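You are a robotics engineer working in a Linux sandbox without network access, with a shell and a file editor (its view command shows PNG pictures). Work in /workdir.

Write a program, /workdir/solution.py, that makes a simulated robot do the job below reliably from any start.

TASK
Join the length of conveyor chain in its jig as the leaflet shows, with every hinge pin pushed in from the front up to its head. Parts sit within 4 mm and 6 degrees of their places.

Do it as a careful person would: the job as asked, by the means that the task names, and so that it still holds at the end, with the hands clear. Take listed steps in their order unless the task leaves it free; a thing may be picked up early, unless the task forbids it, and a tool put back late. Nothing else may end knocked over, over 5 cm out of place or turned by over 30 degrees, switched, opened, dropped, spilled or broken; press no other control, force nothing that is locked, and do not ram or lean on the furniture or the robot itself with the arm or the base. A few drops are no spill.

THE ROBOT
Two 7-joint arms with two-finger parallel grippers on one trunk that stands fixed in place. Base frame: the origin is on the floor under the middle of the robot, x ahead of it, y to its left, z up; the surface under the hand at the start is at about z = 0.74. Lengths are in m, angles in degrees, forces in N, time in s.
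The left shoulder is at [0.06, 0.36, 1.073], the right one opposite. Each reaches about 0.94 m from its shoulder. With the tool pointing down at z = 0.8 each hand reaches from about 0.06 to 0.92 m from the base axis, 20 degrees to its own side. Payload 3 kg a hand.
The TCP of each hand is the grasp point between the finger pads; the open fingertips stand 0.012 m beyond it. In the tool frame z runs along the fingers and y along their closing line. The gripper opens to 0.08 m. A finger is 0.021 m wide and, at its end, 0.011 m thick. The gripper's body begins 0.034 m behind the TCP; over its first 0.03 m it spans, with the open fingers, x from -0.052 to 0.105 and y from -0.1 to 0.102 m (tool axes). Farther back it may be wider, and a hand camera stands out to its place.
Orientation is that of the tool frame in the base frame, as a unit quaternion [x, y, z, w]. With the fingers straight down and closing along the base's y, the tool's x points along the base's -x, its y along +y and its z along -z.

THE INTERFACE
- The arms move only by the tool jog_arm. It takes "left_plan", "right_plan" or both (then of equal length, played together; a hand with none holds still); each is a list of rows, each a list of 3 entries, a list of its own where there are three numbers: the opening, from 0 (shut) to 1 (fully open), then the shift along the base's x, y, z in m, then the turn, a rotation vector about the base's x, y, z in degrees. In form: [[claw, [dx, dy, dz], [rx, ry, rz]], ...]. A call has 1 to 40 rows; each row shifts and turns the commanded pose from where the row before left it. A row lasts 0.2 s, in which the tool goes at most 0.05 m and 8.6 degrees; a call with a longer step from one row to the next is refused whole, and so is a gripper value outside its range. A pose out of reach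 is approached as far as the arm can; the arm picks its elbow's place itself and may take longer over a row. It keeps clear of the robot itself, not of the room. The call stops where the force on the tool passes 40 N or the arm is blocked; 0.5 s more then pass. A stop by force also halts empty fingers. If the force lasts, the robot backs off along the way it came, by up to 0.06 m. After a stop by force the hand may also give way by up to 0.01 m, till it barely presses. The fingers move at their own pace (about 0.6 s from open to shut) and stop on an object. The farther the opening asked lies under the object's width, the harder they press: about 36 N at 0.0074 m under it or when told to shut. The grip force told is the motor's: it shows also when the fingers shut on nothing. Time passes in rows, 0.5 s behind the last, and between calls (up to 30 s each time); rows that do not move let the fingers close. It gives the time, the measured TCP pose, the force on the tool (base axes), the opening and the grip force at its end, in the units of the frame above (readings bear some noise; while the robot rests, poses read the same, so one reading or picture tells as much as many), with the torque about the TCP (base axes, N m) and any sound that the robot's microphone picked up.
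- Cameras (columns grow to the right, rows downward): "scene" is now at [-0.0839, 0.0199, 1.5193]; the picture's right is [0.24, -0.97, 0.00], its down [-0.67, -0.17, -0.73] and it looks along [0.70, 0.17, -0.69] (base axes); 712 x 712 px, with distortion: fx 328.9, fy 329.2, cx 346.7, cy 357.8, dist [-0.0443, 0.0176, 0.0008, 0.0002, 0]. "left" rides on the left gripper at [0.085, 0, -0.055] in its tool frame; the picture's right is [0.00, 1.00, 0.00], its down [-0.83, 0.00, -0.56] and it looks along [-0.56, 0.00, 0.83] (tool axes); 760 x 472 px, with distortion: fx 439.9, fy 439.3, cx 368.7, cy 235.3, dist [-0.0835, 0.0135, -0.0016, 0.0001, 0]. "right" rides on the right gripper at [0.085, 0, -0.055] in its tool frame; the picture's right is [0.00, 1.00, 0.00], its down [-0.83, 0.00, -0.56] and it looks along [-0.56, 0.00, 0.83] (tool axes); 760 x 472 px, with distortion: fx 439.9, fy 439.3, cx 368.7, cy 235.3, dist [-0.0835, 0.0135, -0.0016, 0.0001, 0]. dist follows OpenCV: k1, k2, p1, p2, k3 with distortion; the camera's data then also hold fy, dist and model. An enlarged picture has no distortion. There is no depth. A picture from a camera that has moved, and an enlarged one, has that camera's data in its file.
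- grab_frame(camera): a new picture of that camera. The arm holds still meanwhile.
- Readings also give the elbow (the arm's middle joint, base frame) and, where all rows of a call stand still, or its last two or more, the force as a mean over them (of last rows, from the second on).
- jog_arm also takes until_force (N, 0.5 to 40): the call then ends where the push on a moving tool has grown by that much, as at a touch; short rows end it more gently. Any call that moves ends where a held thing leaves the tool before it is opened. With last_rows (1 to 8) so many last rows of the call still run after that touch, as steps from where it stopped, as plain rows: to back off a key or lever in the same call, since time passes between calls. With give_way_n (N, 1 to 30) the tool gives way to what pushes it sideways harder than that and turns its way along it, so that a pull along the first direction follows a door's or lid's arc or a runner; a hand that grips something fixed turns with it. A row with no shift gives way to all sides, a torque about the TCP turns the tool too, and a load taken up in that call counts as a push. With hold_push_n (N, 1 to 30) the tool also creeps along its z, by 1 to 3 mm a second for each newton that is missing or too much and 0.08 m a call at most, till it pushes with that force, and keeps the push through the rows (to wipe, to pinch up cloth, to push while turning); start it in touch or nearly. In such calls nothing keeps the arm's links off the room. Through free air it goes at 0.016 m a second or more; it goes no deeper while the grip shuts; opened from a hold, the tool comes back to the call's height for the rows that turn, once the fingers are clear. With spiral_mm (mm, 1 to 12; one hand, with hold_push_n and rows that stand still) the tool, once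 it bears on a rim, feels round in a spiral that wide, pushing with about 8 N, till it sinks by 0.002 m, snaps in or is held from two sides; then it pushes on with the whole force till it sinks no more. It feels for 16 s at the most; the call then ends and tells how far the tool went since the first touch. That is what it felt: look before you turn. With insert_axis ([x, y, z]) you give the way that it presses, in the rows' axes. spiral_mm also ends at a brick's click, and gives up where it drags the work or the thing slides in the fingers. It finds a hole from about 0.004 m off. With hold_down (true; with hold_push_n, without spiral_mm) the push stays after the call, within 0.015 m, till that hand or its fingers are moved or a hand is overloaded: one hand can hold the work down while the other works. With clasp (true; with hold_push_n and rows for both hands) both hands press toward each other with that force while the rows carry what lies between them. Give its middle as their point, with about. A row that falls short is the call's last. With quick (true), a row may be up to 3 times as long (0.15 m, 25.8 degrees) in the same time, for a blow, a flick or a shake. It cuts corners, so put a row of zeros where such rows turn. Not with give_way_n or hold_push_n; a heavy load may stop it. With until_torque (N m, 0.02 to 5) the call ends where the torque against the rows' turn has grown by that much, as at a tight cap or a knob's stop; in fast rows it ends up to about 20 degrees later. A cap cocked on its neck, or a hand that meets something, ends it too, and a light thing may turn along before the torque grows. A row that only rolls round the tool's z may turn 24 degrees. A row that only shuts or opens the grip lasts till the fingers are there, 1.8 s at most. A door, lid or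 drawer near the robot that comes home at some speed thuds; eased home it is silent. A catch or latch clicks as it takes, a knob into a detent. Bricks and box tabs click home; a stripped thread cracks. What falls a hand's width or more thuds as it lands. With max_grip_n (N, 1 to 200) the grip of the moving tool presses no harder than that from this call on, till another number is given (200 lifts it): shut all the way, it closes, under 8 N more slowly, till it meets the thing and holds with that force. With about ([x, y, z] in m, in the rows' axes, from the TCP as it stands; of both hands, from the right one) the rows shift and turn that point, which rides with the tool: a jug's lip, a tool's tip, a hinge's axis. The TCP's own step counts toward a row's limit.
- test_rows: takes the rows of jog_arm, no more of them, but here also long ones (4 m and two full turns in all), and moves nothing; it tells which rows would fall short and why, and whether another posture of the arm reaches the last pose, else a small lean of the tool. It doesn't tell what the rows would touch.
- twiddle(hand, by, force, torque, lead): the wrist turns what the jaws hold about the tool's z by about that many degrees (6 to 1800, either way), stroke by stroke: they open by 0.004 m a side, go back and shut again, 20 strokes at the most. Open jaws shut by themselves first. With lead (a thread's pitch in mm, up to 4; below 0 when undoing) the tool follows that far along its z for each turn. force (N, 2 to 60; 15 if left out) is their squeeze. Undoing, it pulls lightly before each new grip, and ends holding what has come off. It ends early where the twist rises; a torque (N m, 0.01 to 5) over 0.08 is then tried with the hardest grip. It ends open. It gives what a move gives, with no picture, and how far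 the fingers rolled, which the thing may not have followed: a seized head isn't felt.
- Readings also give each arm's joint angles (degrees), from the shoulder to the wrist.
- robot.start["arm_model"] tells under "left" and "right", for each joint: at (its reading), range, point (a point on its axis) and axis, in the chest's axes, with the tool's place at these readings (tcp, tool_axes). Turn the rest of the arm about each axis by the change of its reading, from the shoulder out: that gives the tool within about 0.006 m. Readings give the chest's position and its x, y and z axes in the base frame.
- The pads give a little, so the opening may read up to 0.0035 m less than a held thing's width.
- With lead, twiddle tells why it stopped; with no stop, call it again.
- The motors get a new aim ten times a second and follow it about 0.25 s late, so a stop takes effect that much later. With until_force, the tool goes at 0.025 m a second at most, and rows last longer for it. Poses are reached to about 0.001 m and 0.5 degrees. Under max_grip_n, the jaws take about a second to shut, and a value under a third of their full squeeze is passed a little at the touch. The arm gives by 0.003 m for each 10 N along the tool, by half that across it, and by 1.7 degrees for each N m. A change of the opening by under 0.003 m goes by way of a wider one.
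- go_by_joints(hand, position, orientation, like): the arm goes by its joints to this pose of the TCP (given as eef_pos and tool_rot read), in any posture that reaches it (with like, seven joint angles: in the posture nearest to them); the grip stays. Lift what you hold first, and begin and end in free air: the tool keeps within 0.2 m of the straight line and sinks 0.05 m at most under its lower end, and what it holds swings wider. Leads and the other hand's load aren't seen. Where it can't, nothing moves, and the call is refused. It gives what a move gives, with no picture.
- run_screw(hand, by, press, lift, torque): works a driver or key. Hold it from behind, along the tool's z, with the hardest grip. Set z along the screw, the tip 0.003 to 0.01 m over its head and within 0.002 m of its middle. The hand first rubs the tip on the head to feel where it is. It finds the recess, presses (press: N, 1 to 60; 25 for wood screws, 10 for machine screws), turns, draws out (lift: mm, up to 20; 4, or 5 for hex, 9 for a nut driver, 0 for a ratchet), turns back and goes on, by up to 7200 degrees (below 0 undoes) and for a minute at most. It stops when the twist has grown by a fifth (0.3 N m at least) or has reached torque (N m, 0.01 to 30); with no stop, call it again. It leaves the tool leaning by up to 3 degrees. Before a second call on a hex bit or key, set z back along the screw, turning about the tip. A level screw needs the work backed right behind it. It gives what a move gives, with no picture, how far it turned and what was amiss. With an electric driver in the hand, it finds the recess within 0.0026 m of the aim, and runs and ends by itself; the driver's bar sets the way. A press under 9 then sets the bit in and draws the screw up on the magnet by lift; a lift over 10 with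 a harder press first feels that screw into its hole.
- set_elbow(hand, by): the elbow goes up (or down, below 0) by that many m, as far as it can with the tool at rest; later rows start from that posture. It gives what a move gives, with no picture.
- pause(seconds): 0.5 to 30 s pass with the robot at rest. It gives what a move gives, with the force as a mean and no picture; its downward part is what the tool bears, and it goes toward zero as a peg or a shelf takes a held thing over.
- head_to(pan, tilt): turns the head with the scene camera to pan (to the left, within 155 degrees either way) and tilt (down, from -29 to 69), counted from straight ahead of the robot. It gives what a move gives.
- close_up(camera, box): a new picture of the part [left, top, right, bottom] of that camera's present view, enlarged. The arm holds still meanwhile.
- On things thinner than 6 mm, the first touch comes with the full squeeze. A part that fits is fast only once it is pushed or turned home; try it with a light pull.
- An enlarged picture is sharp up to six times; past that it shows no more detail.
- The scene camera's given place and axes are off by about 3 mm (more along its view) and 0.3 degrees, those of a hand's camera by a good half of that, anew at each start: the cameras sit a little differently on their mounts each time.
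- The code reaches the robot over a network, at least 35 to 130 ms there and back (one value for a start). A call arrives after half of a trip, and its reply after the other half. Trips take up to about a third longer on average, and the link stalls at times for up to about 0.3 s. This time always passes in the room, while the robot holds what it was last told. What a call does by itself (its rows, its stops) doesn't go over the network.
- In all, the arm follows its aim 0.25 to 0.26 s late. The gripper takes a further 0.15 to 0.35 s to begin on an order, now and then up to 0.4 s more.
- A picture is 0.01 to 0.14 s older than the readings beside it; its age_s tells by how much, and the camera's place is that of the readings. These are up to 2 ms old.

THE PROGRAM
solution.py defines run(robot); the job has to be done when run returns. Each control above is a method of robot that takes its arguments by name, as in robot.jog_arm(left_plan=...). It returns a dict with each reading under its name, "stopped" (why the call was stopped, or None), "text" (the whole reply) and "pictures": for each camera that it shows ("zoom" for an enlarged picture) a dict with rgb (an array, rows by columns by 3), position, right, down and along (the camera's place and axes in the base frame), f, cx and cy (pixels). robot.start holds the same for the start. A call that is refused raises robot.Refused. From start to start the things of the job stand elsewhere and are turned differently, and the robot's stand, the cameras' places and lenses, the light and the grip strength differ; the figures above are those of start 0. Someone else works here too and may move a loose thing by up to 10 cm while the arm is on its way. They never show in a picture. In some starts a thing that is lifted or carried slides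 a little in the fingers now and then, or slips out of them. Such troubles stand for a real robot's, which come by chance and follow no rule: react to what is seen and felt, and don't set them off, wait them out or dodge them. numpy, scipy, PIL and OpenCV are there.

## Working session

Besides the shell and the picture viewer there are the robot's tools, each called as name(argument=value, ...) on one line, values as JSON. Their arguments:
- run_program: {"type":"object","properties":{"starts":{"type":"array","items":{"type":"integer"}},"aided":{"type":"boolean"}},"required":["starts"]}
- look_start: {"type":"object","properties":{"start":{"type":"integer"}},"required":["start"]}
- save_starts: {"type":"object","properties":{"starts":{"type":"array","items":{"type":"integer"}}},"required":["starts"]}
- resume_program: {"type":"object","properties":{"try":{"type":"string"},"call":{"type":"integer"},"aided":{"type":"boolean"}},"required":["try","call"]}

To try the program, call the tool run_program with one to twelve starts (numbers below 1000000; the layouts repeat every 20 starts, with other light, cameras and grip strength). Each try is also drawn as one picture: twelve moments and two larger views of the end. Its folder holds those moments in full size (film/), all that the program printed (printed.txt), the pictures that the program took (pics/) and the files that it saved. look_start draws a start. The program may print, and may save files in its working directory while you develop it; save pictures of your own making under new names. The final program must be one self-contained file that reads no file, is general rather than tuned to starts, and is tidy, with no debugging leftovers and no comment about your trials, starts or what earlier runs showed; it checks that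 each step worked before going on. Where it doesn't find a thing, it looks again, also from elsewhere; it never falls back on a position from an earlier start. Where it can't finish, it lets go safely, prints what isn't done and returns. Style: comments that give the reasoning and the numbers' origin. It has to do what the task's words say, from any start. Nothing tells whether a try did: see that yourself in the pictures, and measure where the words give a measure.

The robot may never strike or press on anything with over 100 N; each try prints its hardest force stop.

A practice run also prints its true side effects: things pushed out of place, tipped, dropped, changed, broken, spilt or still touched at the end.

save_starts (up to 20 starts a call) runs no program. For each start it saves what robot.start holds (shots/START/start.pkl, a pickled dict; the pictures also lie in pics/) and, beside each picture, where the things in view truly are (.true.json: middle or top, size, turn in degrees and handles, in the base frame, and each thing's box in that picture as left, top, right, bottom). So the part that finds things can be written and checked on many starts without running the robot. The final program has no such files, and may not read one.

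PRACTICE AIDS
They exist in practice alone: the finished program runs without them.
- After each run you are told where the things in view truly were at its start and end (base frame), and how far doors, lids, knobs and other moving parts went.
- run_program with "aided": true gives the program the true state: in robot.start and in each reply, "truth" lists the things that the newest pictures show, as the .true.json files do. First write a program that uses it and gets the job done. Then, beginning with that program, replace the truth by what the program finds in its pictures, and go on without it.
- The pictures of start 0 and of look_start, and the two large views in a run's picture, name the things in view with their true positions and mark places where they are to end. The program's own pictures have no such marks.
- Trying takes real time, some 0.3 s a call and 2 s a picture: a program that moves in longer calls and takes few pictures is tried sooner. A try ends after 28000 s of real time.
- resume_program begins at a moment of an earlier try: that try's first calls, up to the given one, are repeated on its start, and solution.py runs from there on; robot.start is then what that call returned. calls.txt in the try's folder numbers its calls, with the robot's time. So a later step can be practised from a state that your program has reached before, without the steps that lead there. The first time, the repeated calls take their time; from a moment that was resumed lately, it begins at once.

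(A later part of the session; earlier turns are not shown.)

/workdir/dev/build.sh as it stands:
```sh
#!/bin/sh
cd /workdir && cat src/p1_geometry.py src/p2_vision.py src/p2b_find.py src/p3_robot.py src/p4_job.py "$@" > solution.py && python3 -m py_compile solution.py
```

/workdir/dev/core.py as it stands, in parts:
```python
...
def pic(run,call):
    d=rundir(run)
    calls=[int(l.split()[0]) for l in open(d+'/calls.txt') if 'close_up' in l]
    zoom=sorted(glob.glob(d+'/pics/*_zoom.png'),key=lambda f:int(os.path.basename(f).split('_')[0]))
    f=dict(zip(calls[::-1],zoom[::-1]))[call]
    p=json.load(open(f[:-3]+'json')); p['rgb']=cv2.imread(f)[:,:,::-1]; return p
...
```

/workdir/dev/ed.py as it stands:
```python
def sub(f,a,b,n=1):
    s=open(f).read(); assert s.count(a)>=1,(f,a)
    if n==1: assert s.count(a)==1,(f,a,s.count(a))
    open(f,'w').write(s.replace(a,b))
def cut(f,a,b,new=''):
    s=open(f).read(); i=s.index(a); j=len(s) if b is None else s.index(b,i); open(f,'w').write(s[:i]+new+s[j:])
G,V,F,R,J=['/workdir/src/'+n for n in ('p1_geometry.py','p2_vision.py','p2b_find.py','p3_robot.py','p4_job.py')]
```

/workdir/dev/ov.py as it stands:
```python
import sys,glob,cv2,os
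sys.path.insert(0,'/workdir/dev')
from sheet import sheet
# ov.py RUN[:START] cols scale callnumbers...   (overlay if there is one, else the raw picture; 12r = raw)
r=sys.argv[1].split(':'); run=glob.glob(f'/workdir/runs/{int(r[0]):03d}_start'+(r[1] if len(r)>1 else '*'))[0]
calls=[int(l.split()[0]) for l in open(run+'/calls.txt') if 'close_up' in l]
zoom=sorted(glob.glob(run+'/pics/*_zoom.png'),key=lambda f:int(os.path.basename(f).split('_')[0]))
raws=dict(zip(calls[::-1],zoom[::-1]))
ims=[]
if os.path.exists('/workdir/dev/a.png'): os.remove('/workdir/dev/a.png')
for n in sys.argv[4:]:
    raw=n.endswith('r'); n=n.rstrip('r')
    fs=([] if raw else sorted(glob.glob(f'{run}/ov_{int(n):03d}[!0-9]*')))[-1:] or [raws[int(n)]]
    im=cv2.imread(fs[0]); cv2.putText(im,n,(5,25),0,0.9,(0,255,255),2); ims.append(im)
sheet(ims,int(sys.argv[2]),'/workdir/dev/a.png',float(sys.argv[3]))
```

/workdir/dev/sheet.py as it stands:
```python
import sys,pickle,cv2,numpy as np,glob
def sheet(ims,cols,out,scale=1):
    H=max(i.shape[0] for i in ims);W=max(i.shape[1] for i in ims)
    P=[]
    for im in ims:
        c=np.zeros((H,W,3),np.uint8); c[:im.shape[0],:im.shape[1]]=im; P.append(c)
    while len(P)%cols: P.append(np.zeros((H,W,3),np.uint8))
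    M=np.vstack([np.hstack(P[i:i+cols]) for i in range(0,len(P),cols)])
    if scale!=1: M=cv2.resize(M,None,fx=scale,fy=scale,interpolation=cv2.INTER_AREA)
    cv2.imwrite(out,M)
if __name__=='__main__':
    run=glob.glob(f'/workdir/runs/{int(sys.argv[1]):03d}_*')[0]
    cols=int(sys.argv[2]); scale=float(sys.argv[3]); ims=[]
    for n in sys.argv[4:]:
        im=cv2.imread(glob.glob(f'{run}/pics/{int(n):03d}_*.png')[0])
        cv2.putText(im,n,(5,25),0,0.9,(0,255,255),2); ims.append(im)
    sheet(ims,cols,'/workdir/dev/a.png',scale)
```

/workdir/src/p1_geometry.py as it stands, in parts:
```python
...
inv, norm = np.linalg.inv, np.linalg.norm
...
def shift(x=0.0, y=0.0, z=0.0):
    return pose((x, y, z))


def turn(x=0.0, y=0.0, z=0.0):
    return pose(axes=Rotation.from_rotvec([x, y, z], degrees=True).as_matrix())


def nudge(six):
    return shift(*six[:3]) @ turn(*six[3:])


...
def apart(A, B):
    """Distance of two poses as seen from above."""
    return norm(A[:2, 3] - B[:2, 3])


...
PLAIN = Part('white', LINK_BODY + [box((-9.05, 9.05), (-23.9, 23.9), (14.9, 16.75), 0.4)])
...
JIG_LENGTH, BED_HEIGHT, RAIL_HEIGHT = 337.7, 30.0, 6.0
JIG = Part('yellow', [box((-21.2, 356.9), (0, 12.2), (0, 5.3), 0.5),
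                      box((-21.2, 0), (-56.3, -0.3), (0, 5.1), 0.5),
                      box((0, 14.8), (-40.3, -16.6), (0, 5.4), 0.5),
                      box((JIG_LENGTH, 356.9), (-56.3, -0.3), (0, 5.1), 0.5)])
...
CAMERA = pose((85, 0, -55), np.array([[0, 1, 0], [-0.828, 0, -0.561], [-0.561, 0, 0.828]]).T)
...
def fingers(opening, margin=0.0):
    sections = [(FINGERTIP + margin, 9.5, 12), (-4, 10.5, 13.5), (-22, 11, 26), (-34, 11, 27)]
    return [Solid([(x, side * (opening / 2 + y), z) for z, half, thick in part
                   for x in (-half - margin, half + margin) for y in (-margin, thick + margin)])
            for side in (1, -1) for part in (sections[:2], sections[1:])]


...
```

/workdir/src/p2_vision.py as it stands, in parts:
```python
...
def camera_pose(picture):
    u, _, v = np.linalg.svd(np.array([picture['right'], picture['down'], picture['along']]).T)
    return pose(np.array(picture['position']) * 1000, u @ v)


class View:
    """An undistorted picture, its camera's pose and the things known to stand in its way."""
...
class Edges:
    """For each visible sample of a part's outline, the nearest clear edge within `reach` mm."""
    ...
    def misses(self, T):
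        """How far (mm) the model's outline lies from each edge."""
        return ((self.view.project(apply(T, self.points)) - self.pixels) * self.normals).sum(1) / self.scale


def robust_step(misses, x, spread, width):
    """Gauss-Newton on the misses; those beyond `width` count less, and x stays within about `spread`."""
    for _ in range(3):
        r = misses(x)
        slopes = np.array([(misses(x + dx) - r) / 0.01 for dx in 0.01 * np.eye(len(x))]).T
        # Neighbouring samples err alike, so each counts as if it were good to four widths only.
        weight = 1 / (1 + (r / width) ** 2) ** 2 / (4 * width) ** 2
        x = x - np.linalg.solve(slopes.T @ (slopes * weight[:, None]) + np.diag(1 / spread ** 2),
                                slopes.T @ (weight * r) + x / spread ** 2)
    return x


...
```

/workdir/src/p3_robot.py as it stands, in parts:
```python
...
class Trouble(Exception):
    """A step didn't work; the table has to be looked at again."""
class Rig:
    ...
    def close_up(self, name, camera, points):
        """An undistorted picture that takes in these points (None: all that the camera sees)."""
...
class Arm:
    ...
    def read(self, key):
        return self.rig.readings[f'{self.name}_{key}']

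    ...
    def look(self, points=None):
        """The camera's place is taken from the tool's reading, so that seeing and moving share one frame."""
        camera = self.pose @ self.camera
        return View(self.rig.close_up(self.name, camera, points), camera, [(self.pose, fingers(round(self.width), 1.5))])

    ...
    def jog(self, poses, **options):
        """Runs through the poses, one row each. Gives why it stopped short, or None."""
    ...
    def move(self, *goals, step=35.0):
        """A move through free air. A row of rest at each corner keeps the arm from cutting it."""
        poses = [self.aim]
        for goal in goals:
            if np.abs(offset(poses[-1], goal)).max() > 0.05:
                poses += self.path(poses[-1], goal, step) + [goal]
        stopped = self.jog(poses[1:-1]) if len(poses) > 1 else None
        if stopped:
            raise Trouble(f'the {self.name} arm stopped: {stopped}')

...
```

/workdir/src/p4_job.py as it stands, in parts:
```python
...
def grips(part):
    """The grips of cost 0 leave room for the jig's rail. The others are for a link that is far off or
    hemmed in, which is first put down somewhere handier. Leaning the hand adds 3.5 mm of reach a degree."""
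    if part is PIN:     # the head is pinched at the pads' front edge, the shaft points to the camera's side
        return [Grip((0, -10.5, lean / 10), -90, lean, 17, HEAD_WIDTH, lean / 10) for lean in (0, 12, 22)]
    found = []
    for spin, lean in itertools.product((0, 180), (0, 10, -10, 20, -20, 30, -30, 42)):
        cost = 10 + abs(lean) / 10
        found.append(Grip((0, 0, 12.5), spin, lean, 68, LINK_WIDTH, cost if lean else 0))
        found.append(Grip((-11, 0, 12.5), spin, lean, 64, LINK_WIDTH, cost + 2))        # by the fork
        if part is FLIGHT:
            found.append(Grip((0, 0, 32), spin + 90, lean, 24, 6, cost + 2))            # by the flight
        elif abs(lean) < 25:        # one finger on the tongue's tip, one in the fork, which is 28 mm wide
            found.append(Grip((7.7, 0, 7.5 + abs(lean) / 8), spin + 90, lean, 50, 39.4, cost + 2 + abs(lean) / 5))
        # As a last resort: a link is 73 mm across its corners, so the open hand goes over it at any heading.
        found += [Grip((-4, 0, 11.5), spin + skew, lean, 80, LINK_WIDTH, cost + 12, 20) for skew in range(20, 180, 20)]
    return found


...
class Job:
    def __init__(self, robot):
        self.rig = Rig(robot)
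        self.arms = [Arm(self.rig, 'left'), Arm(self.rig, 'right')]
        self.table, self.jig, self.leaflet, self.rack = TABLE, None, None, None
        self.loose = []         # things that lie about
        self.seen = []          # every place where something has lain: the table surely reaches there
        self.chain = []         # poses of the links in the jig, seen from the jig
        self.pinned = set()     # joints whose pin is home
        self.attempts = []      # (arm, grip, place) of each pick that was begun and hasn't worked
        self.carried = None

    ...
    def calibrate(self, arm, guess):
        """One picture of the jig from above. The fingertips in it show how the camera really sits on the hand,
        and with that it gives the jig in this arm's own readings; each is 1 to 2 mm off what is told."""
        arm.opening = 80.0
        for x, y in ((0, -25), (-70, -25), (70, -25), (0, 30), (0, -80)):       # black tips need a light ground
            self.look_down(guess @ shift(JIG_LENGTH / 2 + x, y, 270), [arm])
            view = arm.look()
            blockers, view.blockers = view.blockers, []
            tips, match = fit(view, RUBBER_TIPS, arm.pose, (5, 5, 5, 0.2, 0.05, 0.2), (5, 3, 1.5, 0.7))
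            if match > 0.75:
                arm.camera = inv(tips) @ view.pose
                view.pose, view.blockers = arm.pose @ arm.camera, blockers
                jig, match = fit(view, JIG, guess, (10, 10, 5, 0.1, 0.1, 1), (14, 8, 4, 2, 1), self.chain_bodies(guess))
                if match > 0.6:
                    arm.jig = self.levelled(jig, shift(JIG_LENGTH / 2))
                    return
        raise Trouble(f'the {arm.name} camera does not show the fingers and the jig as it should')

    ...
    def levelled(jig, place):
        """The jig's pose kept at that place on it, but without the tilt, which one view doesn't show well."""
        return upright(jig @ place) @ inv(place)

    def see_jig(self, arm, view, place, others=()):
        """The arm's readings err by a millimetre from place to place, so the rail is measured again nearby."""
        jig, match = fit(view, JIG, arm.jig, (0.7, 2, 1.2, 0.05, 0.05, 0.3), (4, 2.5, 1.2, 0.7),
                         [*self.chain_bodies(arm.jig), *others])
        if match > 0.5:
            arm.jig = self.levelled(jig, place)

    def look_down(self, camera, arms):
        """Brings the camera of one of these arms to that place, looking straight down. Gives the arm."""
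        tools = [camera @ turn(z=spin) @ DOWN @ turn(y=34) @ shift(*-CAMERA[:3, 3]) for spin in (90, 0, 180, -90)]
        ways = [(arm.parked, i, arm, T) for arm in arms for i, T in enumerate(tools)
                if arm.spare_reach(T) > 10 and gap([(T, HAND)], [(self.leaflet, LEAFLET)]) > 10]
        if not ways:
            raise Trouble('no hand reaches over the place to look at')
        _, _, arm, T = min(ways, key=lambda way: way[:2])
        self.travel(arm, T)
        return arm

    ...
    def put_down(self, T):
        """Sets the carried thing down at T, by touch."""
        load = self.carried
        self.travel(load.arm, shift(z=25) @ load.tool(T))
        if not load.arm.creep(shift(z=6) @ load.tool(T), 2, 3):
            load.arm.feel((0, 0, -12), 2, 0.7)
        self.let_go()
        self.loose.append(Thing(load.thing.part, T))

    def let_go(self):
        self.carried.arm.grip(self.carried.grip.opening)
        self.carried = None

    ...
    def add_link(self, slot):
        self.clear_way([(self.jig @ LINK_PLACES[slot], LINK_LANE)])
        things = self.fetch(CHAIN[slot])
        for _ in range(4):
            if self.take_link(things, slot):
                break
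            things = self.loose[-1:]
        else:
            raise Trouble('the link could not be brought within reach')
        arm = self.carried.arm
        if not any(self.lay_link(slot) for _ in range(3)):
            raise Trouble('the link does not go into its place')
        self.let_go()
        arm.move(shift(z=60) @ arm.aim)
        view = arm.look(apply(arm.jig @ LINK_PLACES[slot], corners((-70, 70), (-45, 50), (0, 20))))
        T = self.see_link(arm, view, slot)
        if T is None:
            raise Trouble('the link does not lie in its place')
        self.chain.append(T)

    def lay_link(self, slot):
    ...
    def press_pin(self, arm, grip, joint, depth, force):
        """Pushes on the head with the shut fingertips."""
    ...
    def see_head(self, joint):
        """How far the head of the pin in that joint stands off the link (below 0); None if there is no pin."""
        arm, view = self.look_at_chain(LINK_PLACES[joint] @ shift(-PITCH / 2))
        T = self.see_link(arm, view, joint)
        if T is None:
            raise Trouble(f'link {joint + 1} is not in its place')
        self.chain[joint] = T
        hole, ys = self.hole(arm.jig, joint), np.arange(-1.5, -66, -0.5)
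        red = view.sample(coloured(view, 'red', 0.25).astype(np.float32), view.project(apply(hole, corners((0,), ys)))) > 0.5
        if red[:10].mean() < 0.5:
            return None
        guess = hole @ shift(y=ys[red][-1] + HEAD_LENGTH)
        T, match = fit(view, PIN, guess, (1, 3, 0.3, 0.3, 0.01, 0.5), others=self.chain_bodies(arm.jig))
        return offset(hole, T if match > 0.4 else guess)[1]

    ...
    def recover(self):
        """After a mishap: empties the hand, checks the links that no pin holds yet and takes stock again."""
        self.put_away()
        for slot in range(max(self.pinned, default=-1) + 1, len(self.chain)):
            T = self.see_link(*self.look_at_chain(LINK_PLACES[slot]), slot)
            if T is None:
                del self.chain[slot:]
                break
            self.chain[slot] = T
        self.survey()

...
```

```bash
cd /workdir && python3 - <<'E'
exec(open('/workdir/dev/ed.py').read())
sub(J,"for spin in (90, 0, 180, -90)]","for spin in (-90, 90, 0, 180)]")
sub(J,"""        for x, y in ((0, -25), (-70, -25), (70, -25), (0, 30), (0, -80)):       # black tips need a light ground
            self.look_down(guess @ shift(JIG_LENGTH / 2 + x, y, 270), [arm])
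""","""        end = min((guess @ shift(x) for x in (40, JIG_LENGTH - 40)), key=lambda T: apart(T, shift(*arm.shoulder)))
        for x, y in ((0, -45), (-50, -45), (50, -45), (0, 10), (0, -90)):       # black tips need a light ground
            self.look_down(end @ shift(x, y, 190), [arm])
""")
sub(J,"arm.jig = self.levelled(jig, shift(JIG_LENGTH / 2))","arm.jig = self.levelled(jig, inv(guess) @ end)")
sub(J,'"""One picture of the jig from above.','"""One picture of the jig\'s nearer end from above.')
sub(J,"(0.7, 2, 1.2, 0.05, 0.05, 0.3), (4, 2.5, 1.2, 0.7)","(3, 3, 1.5, 0.05, 0.05, 0.3), (4, 2.5, 1.2, 0.7)")
sub(J,"(0, 0, 12.5), spin","(0, 0, 11), spin")
sub(J,"(-11, 0, 12.5), spin","(-11, 0, 11), spin")
sub(J,"""        self.pinned = set()     # joints whose pin is home
""","""        self.threaded = set()   # joints with a pin in them
        self.pinned = set()     # joints whose pin is home
""")
sub(J,"max(self.pinned, default=-1)","max(self.threaded, default=-1)")
sub(J,"""            self.let_go()
            self.press_pin(""","""            self.threaded.add(joint)
            self.let_go()
            self.press_pin(""")
sub(J,"""        if T is None:
            raise Trouble(f'link {joint + 1} is not in its place')
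        self.chain[joint] = T
        hole, ys""","""        if T is not None:
            self.chain[joint] = T
        hole, ys""")
sub(J,"""        if red[:10].mean() < 0.5:
            return None
""","""        if red[:10].mean() < 0.5:
            self.threaded.discard(joint)
            return None
        self.threaded.add(joint)
""")
E
dev/build.sh dev/dbg.py dev/hooks.py; awk -F'[][]' '($2>=192 && $2<=211) || ($2>=228 && $2<=230) || ($2>=436 && $2<=443)' runs/012_start1/log.txt | sed 's/ j\[.*\] / /' | cut -c1-145
```

```text
[192]    t329 r rows 1 d[0. 0. 0.] uf None -> [ 718.7 -160.   769.9] F[0.2 0.8 0.1] w9.6  
[192] THREAD_PIN 1
[193]    t332 r rows 12 d[-119.5  281.8   65.9] uf None -> [600.2 122.9 834.6] F[ 0.1 -0.4  0. ] w9.6  
[194]  see_held fit red match 0.98 off [ 0.06  0.49  0.16  0.72  0.   -0.24]
[194]  held [ 0.06  0.52  0.69  0.61 -0.11 -0.1 ]
[194]  see_jig fit yellow match 0.68 off [ 0.01  0.57  1.38  0.   -0.   -0.06]
[194]  see_link best_fit white match 0.67 off [ 3.39 -0.2  -0.07  0.06  0.08 -0.06]
[194]  see_link best_fit blue match 0.66 off [ 3.31 -0.25 -0.55  0.05 -0.13 -0.11]
[195]    t334 r rows 4 d[-63.3   0.1 -25.6] uf None -> [536.5 120.5 809.2] F[0.4 0.2 1.5] w9.6  
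[196]    t336 r rows 6 d[  3.   0. -25.] uf 6 -> [539.3 120.9 786.3] F[-0.2 -0.9  0.5] w9.6  
[197]    t336 r rows 1 d[-0.   0.3 -0.3] uf 6 -> [539.3 120.8 786.2] F[-0.7  0.2 -0.6] w9.6  
[198]    t337 r rows 1 d[-0.   0.4 -0.3] uf 6 -> [539.3 121.8 785.2] F[0.7 0.3 0.2] w9.6  
[199]    t338 r rows 1 d[ 0.  -0.2  0.3] uf 6 -> [538.2 121.8 785.1] F[-0.5 -0.4  0. ] w9.6  
[200]    t339 r rows 1 d[ 0.  -0.2  0.4] uf 6 -> [538.4 121.9 786.2] F[ 0.5  0.2 -0.6] w9.6  
[201]    t342 r rows 11 d[10.  -0.3 -0.3] uf 2.5 -> [549.5 121.9 785.5] F[ 0.8 -0.7  0.7] w9.6  
[202]    t349 r rows 33 d[49.8  0.   0. ] uf 6 -> [596.2 121.9 785.7] F[-1.1 -0.8 -0.3] w9.6 STOP stopped in row 33 (right hand): the force on th
[203]    t350 r rows 1 d[0. 0. 0.] uf None -> [595.9 122.4 785.7] F[-3.5  0.   1.6] w16.4  
[203] PRESS_PIN 1 7
[204]    t351 r rows 2 d[-12.2  -0.    0.6] uf None -> [584.7 122.2 786.3] F[-0.2 -0.1  0.2] w16.5  
[205]    t352 r rows 1 d[0. 0. 0.] uf None -> [584.7 122.2 786.3] F[-0.2  0.6 -0.4] w0.0  
[206]    t354 r rows 11 d[10.5  0.   0. ] uf 7 -> [588.  122.4 785.4] F[-0.2  0.1  0.6] w0.0 STOP stopped in row 9 (right hand): the force on the
[207]    t355 r rows 1 d[-6. -0.  0.] uf None -> [582.4 121.6 785.4] F[-0.9 -0.2  0.4] w0.0  
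[207] SEAT_PIN 1
[208]    t357 r rows 8 d[-13.8   3.6  63.8] uf None -> [568.8 124.2 850.1] F[ 0.  -1.3  0.6] w0.0  
[209]  see_jig fit yellow match 0.65 off [-0.05 -0.59  0.17  0.   -0.    0.2 ]
[209]  see_link best_fit blue match 0.69 off [ 4.01  0.09 -0.06  0.11 -0.21 -0.38]
[209] TROUBLE in see_head link 2 is not in its place
[209] RECOVER
[210]    t358 r rows 1 d[ 0.1 20.   0. ] uf None -> [569.5 144.5 848.9] F[ 0.2 -0.6  0. ] w0.0  
[211]  see_jig fit yellow match 0.69 off [ 0.05 -0.04 -0.01  0.    0.   -0.05]
[211]  see_link best_fit white match 0.84 off [ 4.38 -0.48 -0.27 -0.06 -0.09  0.61]
[211] SURVEY
[228]    t391 l rows 1 d[0. 0. 0.] uf None -> [738.8 147.6 760. ] F[-0.4 -0.1 -0.2] w67.9  
[228]  plan [635. 141. 778.] left cost 0 open 68 risk 0.0 reach 185 [664. 273.]
[229]    t394 l rows 10 d[-103.9   -6.    85.3] uf None -> [634.3 141.2 846.2] F[-0.5  0.7  0.1] w67.9  
[230]  noted [('b', 739, 147, 761, -120, 0.65), ('w', 539, 98, 748, 30, 0.56)]
[230] TROUBLE in add_link a part is no longer where it was
[230] RECOVER
[230] SURVEY
[436]    t748 l rows 11 d[  98.5 -120.6   74.8] uf None -> [738.8 152.5 835.1] F[ 0.3  0.  -1.3] w67.6  
[437]  noted [('w', 759, 183, 749, -121, 0.74), ('b', 738, 148, 762, 60, 0.66)]
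[437]  plan [738. 148. 762.] left cost 0 open 68 risk 0.0 reach 86 None
[438]    t754 l rows 27 d[ 0.6 -4.3 -0. ] uf None -> [735.8 147.2 836. ] F[ 0.  -1.   0.2] w67.6  
[439]  noted [('b', 738, 147, 762, -120, 0.81), ('w', 758, 180, 749, -121, 0.56)]
[439]  plan [738. 147. 762.] left cost 0 open 68 risk 0.0 reach 87 None
[440]    t761 l rows 27 d[-0.6 -0.8  0. ] uf None -> [737.1 147.4 834.5] F[ 0.5 -0.8  1.4] w67.6  
[441]  noted [('w', 759, 182, 749, -121, 0.7), ('b', 738, 147, 763, 60, 0.66)]
[441]  plan [738. 147. 763.] left cost 0 open 68 risk 0.0 reach 86 None
[442]    t768 l rows 27 d[ 0.2 -0.1 -0. ] uf None -> [737.  147.5 835.2] F[ 0.2  0.  -0.7] w67.6  
[443]  noted [('b', 738, 147, 762, -120, 0.79), ('w', 758, 180, 749, -121, 0.55)]
[443]  plan [738. 147. 762.] left cost 0 open 68 risk 0.0 reach 87 None
[443] TROUBLE in add_link the part cannot be made out
[443] RECOVER
```

run_program(starts=[1])

```text
start 1: the program ran to its end; ended at 276 s after 141 calls; force stops 0; side effects: none; picture: runs/013_start1/film.png
truly, at the start (base frame, m): plain link middle [0.522, 0.209, 0.748], turned -101.0 degrees; flight link middle [0.649, 0.275, 0.762], turned 83.0 degrees; plain link middle [0.768, 0.372, 0.748], turned -43.0 degrees; plain link middle [0.645, 0.471, 0.748], turned -160.0 degrees; plain link middle [0.54, 0.047, 0.748], turned 39.0 degrees; flight link middle [0.568, 0.331, 0.762], turned 2.0 degrees; plain link middle [0.515, -0.069, 0.748], turned -62.0 degrees; plain link middle [0.743, 0.043, 0.748], turned 126.0 degrees; hinge pin middle [0.752, -0.161, 0.763], turned -90.0 degrees; hinge pin middle [0.752, -0.191, 0.763], turned -90.0 degrees; hinge pin middle [0.752, -0.219, 0.763], turned -90.0 degrees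; hinge pin middle [0.752, -0.251, 0.763], turned -90.0 degrees; hinge pin middle [0.752, -0.279, 0.763], turned -90.0 degrees; hinge pin middle [0.752, -0.311, 0.763], turned -90.0 degrees; hinge pin middle [0.752, -0.339, 0.763], turned -90.0 degrees
truly, at the end (base frame, m): plain link middle [0.522, 0.209, 0.748], turned -101.0 degrees; flight link middle [0.649, 0.275, 0.762], turned 83.0 degrees; plain link middle [0.768, 0.372, 0.748], turned -43.0 degrees; plain link middle [0.645, 0.471, 0.748], turned -160.0 degrees; plain link middle [0.542, 0.096, 0.748], turned 30.0 degrees; flight link middle [0.568, 0.331, 0.762], turned 2.0 degrees; plain link middle [0.517, -0.005, 0.748], turned -60.0 degrees; plain link middle [0.743, 0.043, 0.748], turned 126.0 degrees; hinge pin middle [0.752, -0.161, 0.763], turned -90.0 degrees; hinge pin middle [0.752, -0.191, 0.763], turned -90.0 degrees; hinge pin middle [0.752, -0.219, 0.763], turned -90.0 degrees; hinge pin middle [0.752, -0.251, 0.763], turned -90.0 degrees; hinge pin middle [0.752, -0.279, 0.763], turned -90.0 degrees; hinge pin middle [0.752, -0.311, 0.763], turned -90.0 degrees; hinge pin middle [0.752, -0.339, 0.763], turned -90.0 degrees
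[22] link 1: the link sits badly in the fingers
[39] link 1: the link sits badly in the fingers
[50] link 1: a part is no longer where it was
[65] link 1: the link sits badly in the fingers
[83] link 1: the link sits badly in the fingers
[102] link 1: the link sits badly in the fingers
[118] link 1: the link sits badly in the fingers
[135] link 1: the link sits badly in the fingers
links 0 pins 0 t 261
Not done: link 1, link 2, pin 1, link 3, link 4, pin 2, pin 3, link 5, link 6, pin 4, pin 5, link 7, link 8, pin 6, pin 7
```

```bash
cd /workdir && awk -F'[][]' '($2>=7 && $2<=23) || ($2>=38 && $2<=39)|| ($2>=48 && $2<=50)' runs/013_start1/log.txt | sed 's/ j\[.*\] / /' | cut -c1-165; python3 dev/ov.py 13 3 0.7 9 22 50
```

```text
[7]    t15 l SWING -> [ 552.7  138.3 1072.7] 
[8]    t17 l rows 6 d[  18.8   -7.9 -207.9] uf None -> [571.1 133.3 866. ] F[ 0.   0.2 -0.4] w79.9  
[9]  calibrate fit black match 0.98 off [-1.41 -0.53  0.43 -0.03 -0.    0.03]
[9]  calibrate fit yellow match 0.79 off [-1.    9.97 -3.56 -0.    0.01  0.33]
[9]  calibrated left cam [ 0.52 -0.92 -1.15  0.   -0.01 -0.04] jig [666.44 170.85 764.34] [-1.    9.97 -3.57  0.    0.    0.33]
[10]    t19 l rows 5 d[-18.9   8.5 208.1] uf None -> [ 552.6  139.5 1071.4] F[ 0.3 -0.6 -0.7] w79.9  
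[11]    t22 l SWING -> [ 272.5  722.2 1072.4] 
[12]  noted [('b', 652, 277, 756, 84, 0.77), ('b', 572, 333, 756, 2, 0.72), ('w', 647, 472, 743, -159, 0.71), ('w', 543, 49, 743, 39, 0.65), ('w', 525, 210, 743, -10
[13]  noted [('w', 543, 49, 743, 39, 0.64), ('w', 518, -65, 743, -61, 0.58), ('w', 744, 46, 743, 126, 0.52), ('r', 752, -214, 757, -90, 0.85), ('r', 752, -333, 757, 
[13] ADD_LINK 0
[13]  plan [543.  49. 743.] left cost 0 open 68 risk 0.0 reach 218 None
[14]    t28 l SWING -> [ 514.3   68.  1072.9] 
[15]    t30 l rows 7 d[  29.1  -18.8 -241.5] uf None -> [544.6  49.2 830.4] F[-0.2 -0.8  0.5] w68.1  
[16]  noted [('w', 523, 217, 743, -101, 0.52), ('w', 542, 48, 743, 39, 0.51)]
[16]  plan [542.  48. 743.] left cost 0 open 68 risk 0.0 reach 219 None
[17]    t31 l rows 1 d[-1.3 -1.5  0. ] uf None -> [543.4  48.4 830.2] F[ 0.1 -0.5  0. ] w68.1  
[18]    t34 l rows 14 d[  0.    0.  -65.7] uf 4 -> [542.3  47.1 766.4] F[-0.2  0.5  0.8] w68.1  
[19]    t36 l rows 5 d[  0.   0. -12.] uf 6 -> [542.5  47.2 753.8] F[-0.4 -0.1 -1.2] w68.1  
[20]    t38 l rows 1 d[0. 0. 0.] uf None -> [542.5  47.4 753.1] F[ 0.2 -0.3  0.4] w55.4  
[20] LAY_LINK 0
[21]    t43 l rows 23 d[93.6 76.1 51.2] uf None -> [635.3 124.4 805.7] F[0.  0.  0.1] w55.4  
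[22]  see_held fit white match 0.26 off [-0.85  0.23  0.17 -0.03  1.93  0.03]
[22]  see_held best_fit white match 0.83 off [-1.46 -0.14  5.55 -0.13 -2.31  0.04]
[22]  see_held fit white match 0.86 off [-0.19 -0.01  0.1  -0.09  0.11  0.02]
[22]  held [-2.47  0.07  6.42 -0.03  0.03 -0.01]
[22]  see_jig fit yellow match 0.46 off [ 3.09  0.45 -0.06  0.    0.   -0.07]
[22] TROUBLE in lay_link the link sits badly in the fingers
[22] RECOVER
[22] PUT_DOWN
[23]    t49 l rows 21 d[-92.1 -26.7 -32.9] uf None -> [543.2  97.2 772.2] F[-0.2  0.6  0.3] w55.4  
[38]    t76 l rows 13 d[119.6 193.5  50.9] uf None -> [636.9 123.5 805.2] F[-0.9 -0.4  0.8] w55.2  
[39]  see_held fit white match 0.32 off [-0.64 -0.25  1.78  0.17  1.66 -0.07]
[39]  see_held best_fit white match 0.87 off [-2.35  0.35  3.52 -0.05 -1.68 -0.13]
[39]  see_held fit white match 0.86 off [ 0.18 -0.01 -0.11  0.01 -0.03 -0.09]
[39]  held [-3.17  0.09  5.88 -0.02 -0.   -0.19]
[39]  see_jig fit yellow match 0.53 off [ 3.02  0.26 -0.09  0.    0.   -0.13]
[39] TROUBLE in lay_link the link sits badly in the fingers
[39] RECOVER
[39] PUT_DOWN
[48]    t97 l SWING -> [ 471.6   10.6 1073. ] 
[49]    t99 l rows 8 d[  73.9  -62.8 -241.7] uf None -> [545.5 -53.7 830.3] F[0.  0.9 0.7] w68.4  
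[50]  noted [('w', 522, -42, 744, -60, 0.46)]
[50] TROUBLE in add_link a part is no longer where it was
[50] RECOVER
[50] SURVEY
```

View /workdir/dev/a.png

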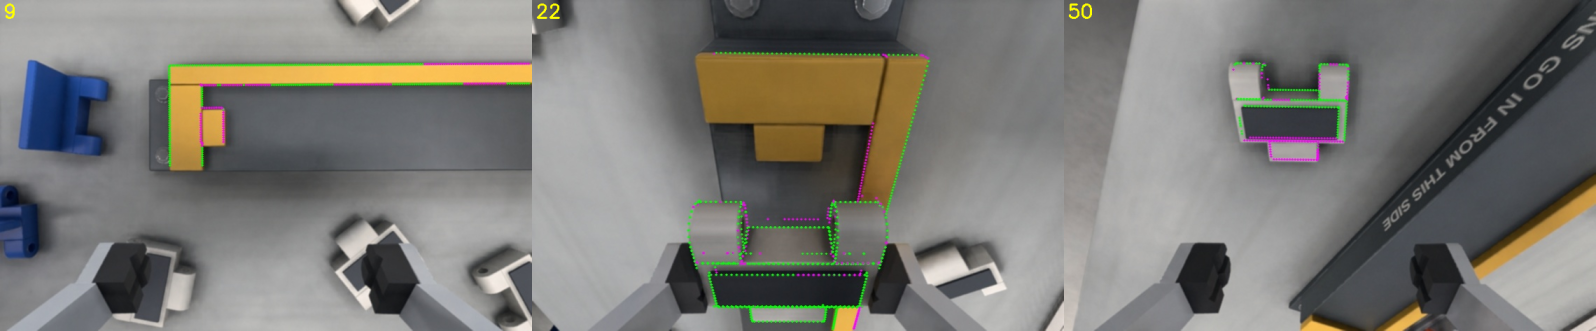

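```bash
cd /workdir && cat >> dev/core.py <<'E'
def hand(run,call,cam=(0,0,0,0,0,0),width=80):
    p=pic(run,call); tool=camera_pose(p)@inv(CAMERA)
    return View(p,tool@CAMERA@nudge(cam),[(tool,fingers(width,1.5))]),tool
E
cat > dev/t1.py <<'E'
exec(open('/workdir/dev/core.py').read())
cam=(0.52,-0.92,-1.15,0,-0.01,-0.04)
v,tool=hand(13,9,cam); print(tool[:3,3])
def fit2(view, part, guess, spread, reaches=(3, 2, 1.2, 0.7), others=(), k=4, rep=1):
    x, spread = np.zeros(6), np.array(spread, float)
    for reach in reaches:
      for _ in range(rep):
        edges = Edges(view, part, guess @ nudge(x), reach, others)
        if edges.expected < 12 or not len(edges.points): return guess, 0.0
        x0=x; x = robust_step(lambda x: edges.misses(guess @ nudge(x)), x, spread*4/k, reach / 2.5)
        if norm(x-x0)<reach/6: break
    T = guess @ nudge(x)
    return T, (np.abs(edges.misses(T)) < np.maximum(0.3, 0.7 / edges.scale)).sum() / edges.expected
true=shift(664,169.5,770)@turn(z=-90)
rng=np.random.default_rng(0)
v2,tool2=hand(13,22,cam,55)
link=(tool2@inv(grips(PLAIN)[0].tool)@nudge((-2.47,0.07,6.42,0,0,0)),PLAIN.solids)
for name,view,sp,re,oth,amp in (('cal',v,(10,10,5,.1,.1,1),(14,8,4,2,1),(),8),('lay',v2,(3,3,1.5,.05,.05,.3),(4,2.5,1.2,.7),[link],3)):
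  for k,rep in ((4,1),(4,3),(2,1),(2,3),(1,1),(1,3)):
    rng=np.random.default_rng(0); R=[]; t=time.time()
    for i in range(8):
        g=true@nudge(np.r_[rng.uniform(-1,1,3)*amp*[1,1,.7],0,0,rng.uniform(-.4,.4)])
        T,m=fit2(view,JIG,g,sp,re,oth,k,rep); R.append(np.r_[T[:3,3],m])
    R=np.array(R); print(name,k,rep,R.mean(0),R.std(0),round(time.time()-t,1))
E
python3 dev/t1.py
```

```text
[569.89 133.75 865.73]
cal 4 1 [663.35 169.98 768.64   0.58] [1.25 0.98 3.44 0.09] 0.4
cal 4 3 [663.53 170.12 768.19   0.58] [1.52 1.23 4.23 0.12] 0.6
cal 2 1 [663.36 170.   768.56   0.59] [1.13 0.88 3.13 0.08] 0.4
cal 2 3 [663.68 170.28 767.69   0.58] [1.74 1.45 4.9  0.13] 0.6
cal 1 1 [663.29 169.96 768.72   0.56] [0.53 0.41 1.46 0.03] 0.4
cal 1 3 [663.74 170.33 767.52   0.59] [1.81 1.51 5.1  0.12] 0.6
lay 4 1 [662.53 169.37 770.64   0.82] [0.6  0.11 0.28 0.19] 0.3
lay 4 3 [662.17 169.34 770.57   0.92] [0.04 0.08 0.09 0.08] 0.5
lay 2 1 [662.33 169.37 770.68   0.88] [0.41 0.09 0.31 0.15] 0.4
lay 2 3 [662.17 169.32 770.58   0.96] [0.01 0.04 0.04 0.06] 0.4
lay 1 1 [662.18 169.36 770.57   0.91] [0.01 0.06 0.05 0.09] 0.3
lay 1 3 [662.18 169.31 770.6    0.98] [0.   0.   0.01 0.  ] 0.4
```

```bash
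cd /workdir && python3 - <<'E'
exec(open('/workdir/dev/ed.py').read())
sub(V,"""        # Neighbouring samples err alike, so each counts as if it were good to four widths only.
        weight = 1 / (1 + (r / width) ** 2) ** 2 / (4 * width) ** 2
""","""        # An edge is found to 0.1 mm, but neighbouring samples err alike, so each counts as good to 1 mm only.
        weight = 1 / (1 + (r / width) ** 2) ** 2
""")
sub(V,"""    for reach in reaches:
        edges = Edges(view, part, guess @ nudge(x), reach, others)
        if edges.expected < 12 or not len(edges.points):
            return guess, 0.0
        x = robust_step(lambda x: edges.misses(guess @ nudge(x)), x, spread, reach / 2.5)
""","""    for reach in reaches:
        for _ in range(3):
            edges = Edges(view, part, guess @ nudge(x), reach, others)
            if edges.expected < 12 or not len(edges.points):
                return guess, 0.0
            before, x = x, robust_step(lambda x: edges.misses(guess @ nudge(x)), x, spread, reach / 2.5)
            if norm(x - before) < reach / 4:
                break
""")
sub(R,'''        """A move through free air. A row of rest at each corner keeps the arm from cutting it."""''',
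'''        """A move through free air. A row of rest at each corner keeps the arm from cutting it, and two at the end
        let it settle: a picture is up to 0.14 s older than the readings."""''')
sub(R,"stopped = self.jog(poses[1:-1]) if","stopped = self.jog(poses[1:] + poses[-1:]) if")
sub(R,"""        camera = self.pose @ self.camera
        return View(self.rig.close_up(self.name, camera, points), camera, [(self.pose, fingers(round(self.width), 1.5))])""",
"""        picture = self.rig.close_up(self.name, self.pose @ self.camera, points)
        return View(picture, self.pose @ self.camera, [(self.pose, fingers(round(self.width), 1.5))])""")
E
python3 - <<'E'
exec(open('/workdir/dev/core.py').read())
for r,c in ((13,9),(12,9),(12,183)): print(pic(r,c)['age_s'])
E
dev/build.sh dev/dbg.py dev/hooks.py
```

```text
0.031
0.026
0.027
```

run_program(starts=[1])

```text
start 1: the program ran to its end; ended at 340 s after 189 calls; force stops 0; side effects: none; picture: runs/014_start1/film.png
truly, at the start (base frame, m): plain link middle [0.522, 0.209, 0.748], turned -101.0 degrees; flight link middle [0.649, 0.275, 0.762], turned 83.0 degrees; plain link middle [0.768, 0.372, 0.748], turned -43.0 degrees; plain link middle [0.645, 0.471, 0.748], turned -160.0 degrees; plain link middle [0.54, 0.047, 0.748], turned 39.0 degrees; flight link middle [0.568, 0.331, 0.762], turned 2.0 degrees; plain link middle [0.515, -0.069, 0.748], turned -62.0 degrees; plain link middle [0.743, 0.043, 0.748], turned 126.0 degrees; hinge pin middle [0.752, -0.161, 0.763], turned -90.0 degrees; hinge pin middle [0.752, -0.191, 0.763], turned -90.0 degrees; hinge pin middle [0.752, -0.219, 0.763], turned -90.0 degrees; hinge pin middle [0.752, -0.251, 0.763], turned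 -90.0 degrees; hinge pin middle [0.752, -0.279, 0.763], turned -90.0 degrees; hinge pin middle [0.752, -0.311, 0.763], turned -90.0 degrees; hinge pin middle [0.752, -0.339, 0.763], turned -90.0 degrees
truly, at the end (base frame, m): plain link middle [0.522, 0.209, 0.748], turned -101.0 degrees; flight link middle [0.649, 0.275, 0.762], turned 83.0 degrees; plain link middle [0.768, 0.372, 0.748], turned -43.0 degrees; plain link middle [0.645, 0.471, 0.748], turned -160.0 degrees; plain link middle [0.544, 0.097, 0.748], turned 30.0 degrees; flight link middle [0.568, 0.331, 0.762], turned 2.0 degrees; plain link middle [0.543, -0.004, 0.748], turned -120.0 degrees; plain link middle [0.743, 0.043, 0.748], turned 126.0 degrees; hinge pin middle [0.752, -0.161, 0.763], turned -90.0 degrees; hinge pin middle [0.752, -0.191, 0.763], turned -90.0 degrees; hinge pin middle [0.752, -0.219, 0.763], turned -90.0 degrees; hinge pin middle [0.752, -0.251, 0.763], turned -90.0 degrees; hinge pin middle [0.752, -0.279, 0.763], turned -90.0 degrees; hinge pin middle [0.752, -0.311, 0.763], turned -90.0 degrees; hinge pin middle [0.752, -0.339, 0.763], turned -90.0 degrees
[29] link 1: the link does not go into its place
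[44] link 1: the left arm stopped: stopped in row 7 (left hand): the held thing left the tool; the commanded pose is now the measured one
[64] link 1: the link does not go into its place
[87] link 1: the link does not go into its place
[111] link 1: the link does not go into its place
[134] link 1: the link does not go into its place
[160] link 1: the link does not go into its place
[184] link 1: the link does not go into its place
links 0 pins 0 t 327
Not done: link 1, link 2, pin 1, link 3, link 4, pin 2, pin 3, link 5, link 6, pin 4, pin 5, link 7, link 8, pin 6, pin 7
```

```bash
cd /workdir && awk -F'[][]' '($2>=7 && $2<=30) || ($2>=55 && $2<=64)' runs/014_start1/log.txt | sed 's/ j\[.*\] / /' | cut -c1-165; python3 dev/ov.py 14 2 1.0 9 9r
```

```text
[7]    t13 l SWING -> [ 552.8  138.7 1072.5] 
[8]    t15 l rows 8 d[  19.1   -8.3 -208.1] uf None -> [571.7 133.2 865.8] F[-0.4  0.7 -0.4] w79.9  
[9]  calibrate fit black match 0.96 off [-1.42 -0.53  0.44 -0.05 -0.    0.04]
[9]  calibrate fit yellow match 0.78 off [-1.65 10.72 -6.   -0.    0.02  0.16]
[9]  calibrated left cam [ 0.51 -0.92 -1.16  0.   -0.02 -0.06] jig [667.58 171.51 761.51] [-1.65 10.72 -6.01  0.    0.    0.16]
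[10]    t17 l rows 7 d[-19.2   8.6 208.5] uf None -> [ 552.8  139.  1072.2] F[0.1 0.  0.2] w79.9  
[11]    t21 l SWING -> [ 272.4  722.4 1072.8] 
[12]  noted [('b', 656, 279, 751, 83, 0.75), ('b', 575, 335, 752, 2, 0.71), ('w', 649, 473, 740, -159, 0.71), ('w', 544, 50, 740, 39, 0.64), ('w', 526, 211, 740, -10
[13]  noted [('w', 544, 50, 740, 39, 0.63), ('w', 518, -64, 740, -61, 0.6), ('w', 745, 47, 740, 126, 0.55), ('r', 754, -185, 754, -90, 0.89), ('r', 753, -304, 754, -
[13] ADD_LINK 0
[13]  plan [544.  50. 740.] left cost 0 open 68 risk 0.0 reach 218 None
[14]    t26 l SWING -> [ 514.4   68.7 1073. ] 
[15]    t29 l rows 10 d[  29.3  -18.5 -244.4] uf None -> [545.5  50.3 828.7] F[-0.5 -0.5 -0.1] w67.7  
[16]  noted [('w', 522, 209, 748, -101, 0.69), ('w', 540, 47, 749, 39, 0.64)]
[16]  plan [540.  47. 749.] left cost 0 open 68 risk 0.0 reach 222 None
[17]    t31 l rows 3 d[-3.9 -3.6  0. ] uf None -> [541.5  46.9 828.5] F[0.1 0.3 0.2] w67.7  
[18]    t34 l rows 12 d[  0.    0.  -57.4] uf 4 -> [540.7  46.7 771.5] F[1.5 0.1 0.3] w67.7  
[19]    t36 l rows 5 d[  0.   0. -12.] uf 6 -> [539.9  46.9 758.8] F[-0.2 -0.3  0.5] w67.7  
[20]    t37 l rows 1 d[0. 0. 0.] uf None -> [540.   47.1 758.9] F[ 0.6 -1.5  0.5] w54.7  
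[20] LAY_LINK 0
[21]    t43 l rows 25 d[97.  77.5 43. ] uf None -> [636.9 126.  802.9] F[ 0.3 -0.3  0.1] w54.7  
[22]  see_held fit white match 0.86 off [ 0.24  0.13 -0.02 -0.01 -0.04 -0.08]
[22]  held [-0.24  0.13  0.29  0.31 -0.09  0.01]
[22]  see_jig fit yellow match 0.67 off [ 4.62  0.45 -0.27 -0.    0.   -0.09]
[23]    t45 l rows 7 d[  0.2  -4.3 -20.4] uf 6 -> [636.9 123.2 795.2] F[-0.6  0.   0.8] w54.7 STOP stopped in row 5 (left hand): the force on the tool changed by as 
[23] LAY_LINK 0
[24]    t46 l rows 3 d[ 0.2 -2.9  6.7] uf None -> [637.1 120.7 801.3] F[-0.6 -0.6 -0.7] w54.7  
[25]  see_held fit white match 0.87 off [ 0.05 -0.01 -0.03 -0.04 -0.06 -0.01]
[25]  held [-0.2   0.12  0.25  0.27 -0.16 -0.  ]
[25]  see_jig fit yellow match 0.56 off [-0.47  0.13  0.   -0.    0.   -0.02]
[26]    t48 l rows 7 d[  0.1   0.5 -20.2] uf 6 -> [638.  120.1 794.8] F[-0.1 -0.7  0.1] w54.7 STOP stopped in row 5 (left hand): the force on the tool changed by as 
[26] LAY_LINK 0
[27]    t49 l rows 3 d[0.1 0.3 7.2] uf None -> [637.1 121.3 802.5] F[-0.1  0.  -1.4] w54.7  
[28]  see_held fit white match 0.87 off [-0.02  0.    0.02  0.    0.07 -0.02]
[28]  held [-0.22  0.12  0.27  0.27 -0.09 -0.02]
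[28]  see_jig fit yellow match 0.57 off [ 0.12 -0.15  0.05 -0.    0.   -0.06]
[29]    t51 l rows 7 d[ -0.2  -0.1 -20.2] uf 6 -> [637.  121.1 795. ] F[-0.4 -0.5  0.9] w54.7 STOP stopped in row 5 (left hand): the force on the tool changed by as 
[29] TROUBLE in add_link the link does not go into its place
[29] RECOVER
[29] PUT_DOWN
[30]    t56 l rows 24 d[-94.4 -23.3 -19.8] uf None -> [542.8  96.3 775.9] F[-0.7  0.  -0.9] w54.7  
[55]    t106 l rows 1 d[0. 0. 0.] uf None -> [510.  -61.  758.6] F[ 0.6  0.8 -0.2] w55.1  
[55] LAY_LINK 0
[56]    t109 l rows 15 d[127.7 181.9  42.9] uf None -> [635.8 120.8 803.4] F[-0.7  0.2 -0.3] w55.1  
[57]  see_held fit white match 0.43 off [-0.62 -0.03 -0.55  0.05 -3.23  0.02]
[57]  see_held best_fit white match 0.89 off [ 0.    0.09 -5.58  0.11  5.87 -0.26]
[57]  see_held fit white match 0.87 off [-0.08  0.    0.04  0.03  0.2  -0.02]
[57]  held [-0.04  0.06 -5.7   0.11  2.88 -0.15]
[57]  see_jig fit yellow match 0.41 off [-0.08 -0.35  0.44 -0.    0.   -0.26]
[58]    t114 l rows 5 d[  0.    0.8 -14.2] uf 6 -> [637.2 120.8 801.2] F[ 0.4 -0.4 -0.1] w55.1 STOP stopped in row 3 (left hand): the force on the tool changed by as
[58] LAY_LINK 0
[59]    t115 l rows 3 d[0.  0.8 6.7] uf None -> [637.6 121.9 806.8] F[ 1.   0.5 -0.3] w55.1  
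[60]  see_held fit white match 0.87 off [-0.08  0.02  0.08  0.01  0.17  0.  ]
[60]  held [-0.12  0.07 -5.61  0.12  3.05 -0.14]
[60]  see_jig fit yellow match 0.67 off [ 0.26 -0.13  0.12 -0.   -0.   -0.03]
[61]    t116 l rows 7 d[ -0.2  -0.3 -20.2] uf 6 -> [636.7 121.6 800.7] F[-0.8 -0.1  1.3] w55.1 STOP stopped in row 4 (left hand): the force on the tool changed by as
[61] LAY_LINK 0
[62]    t117 l rows 3 d[-0.1 -0.2  7.3] uf None -> [637.1 122.1 808.1] F[-0.7 -0.4 -0.1] w55.1  
[63]  see_held fit white match 0.86 off [ 0.01  0.   -0.    0.02  0.01  0.01]
[63]  held [-0.12  0.08 -5.61  0.13  3.06 -0.14]
[63]  see_jig fit yellow match 0.72 off [ 0.11  0.18  0.   -0.   -0.    0.04]
[64]    t119 l rows 7 d[  0.2  -0.1 -20.2] uf 6 -> [636.9 120.8 800.6] F[ 0.1 -0.1  0. ] w55.1 STOP stopped in row 4 (left hand): the force on the tool changed by as
[64] TROUBLE in add_link the link does not go into its place
[64] RECOVER
[64] PUT_DOWN
```

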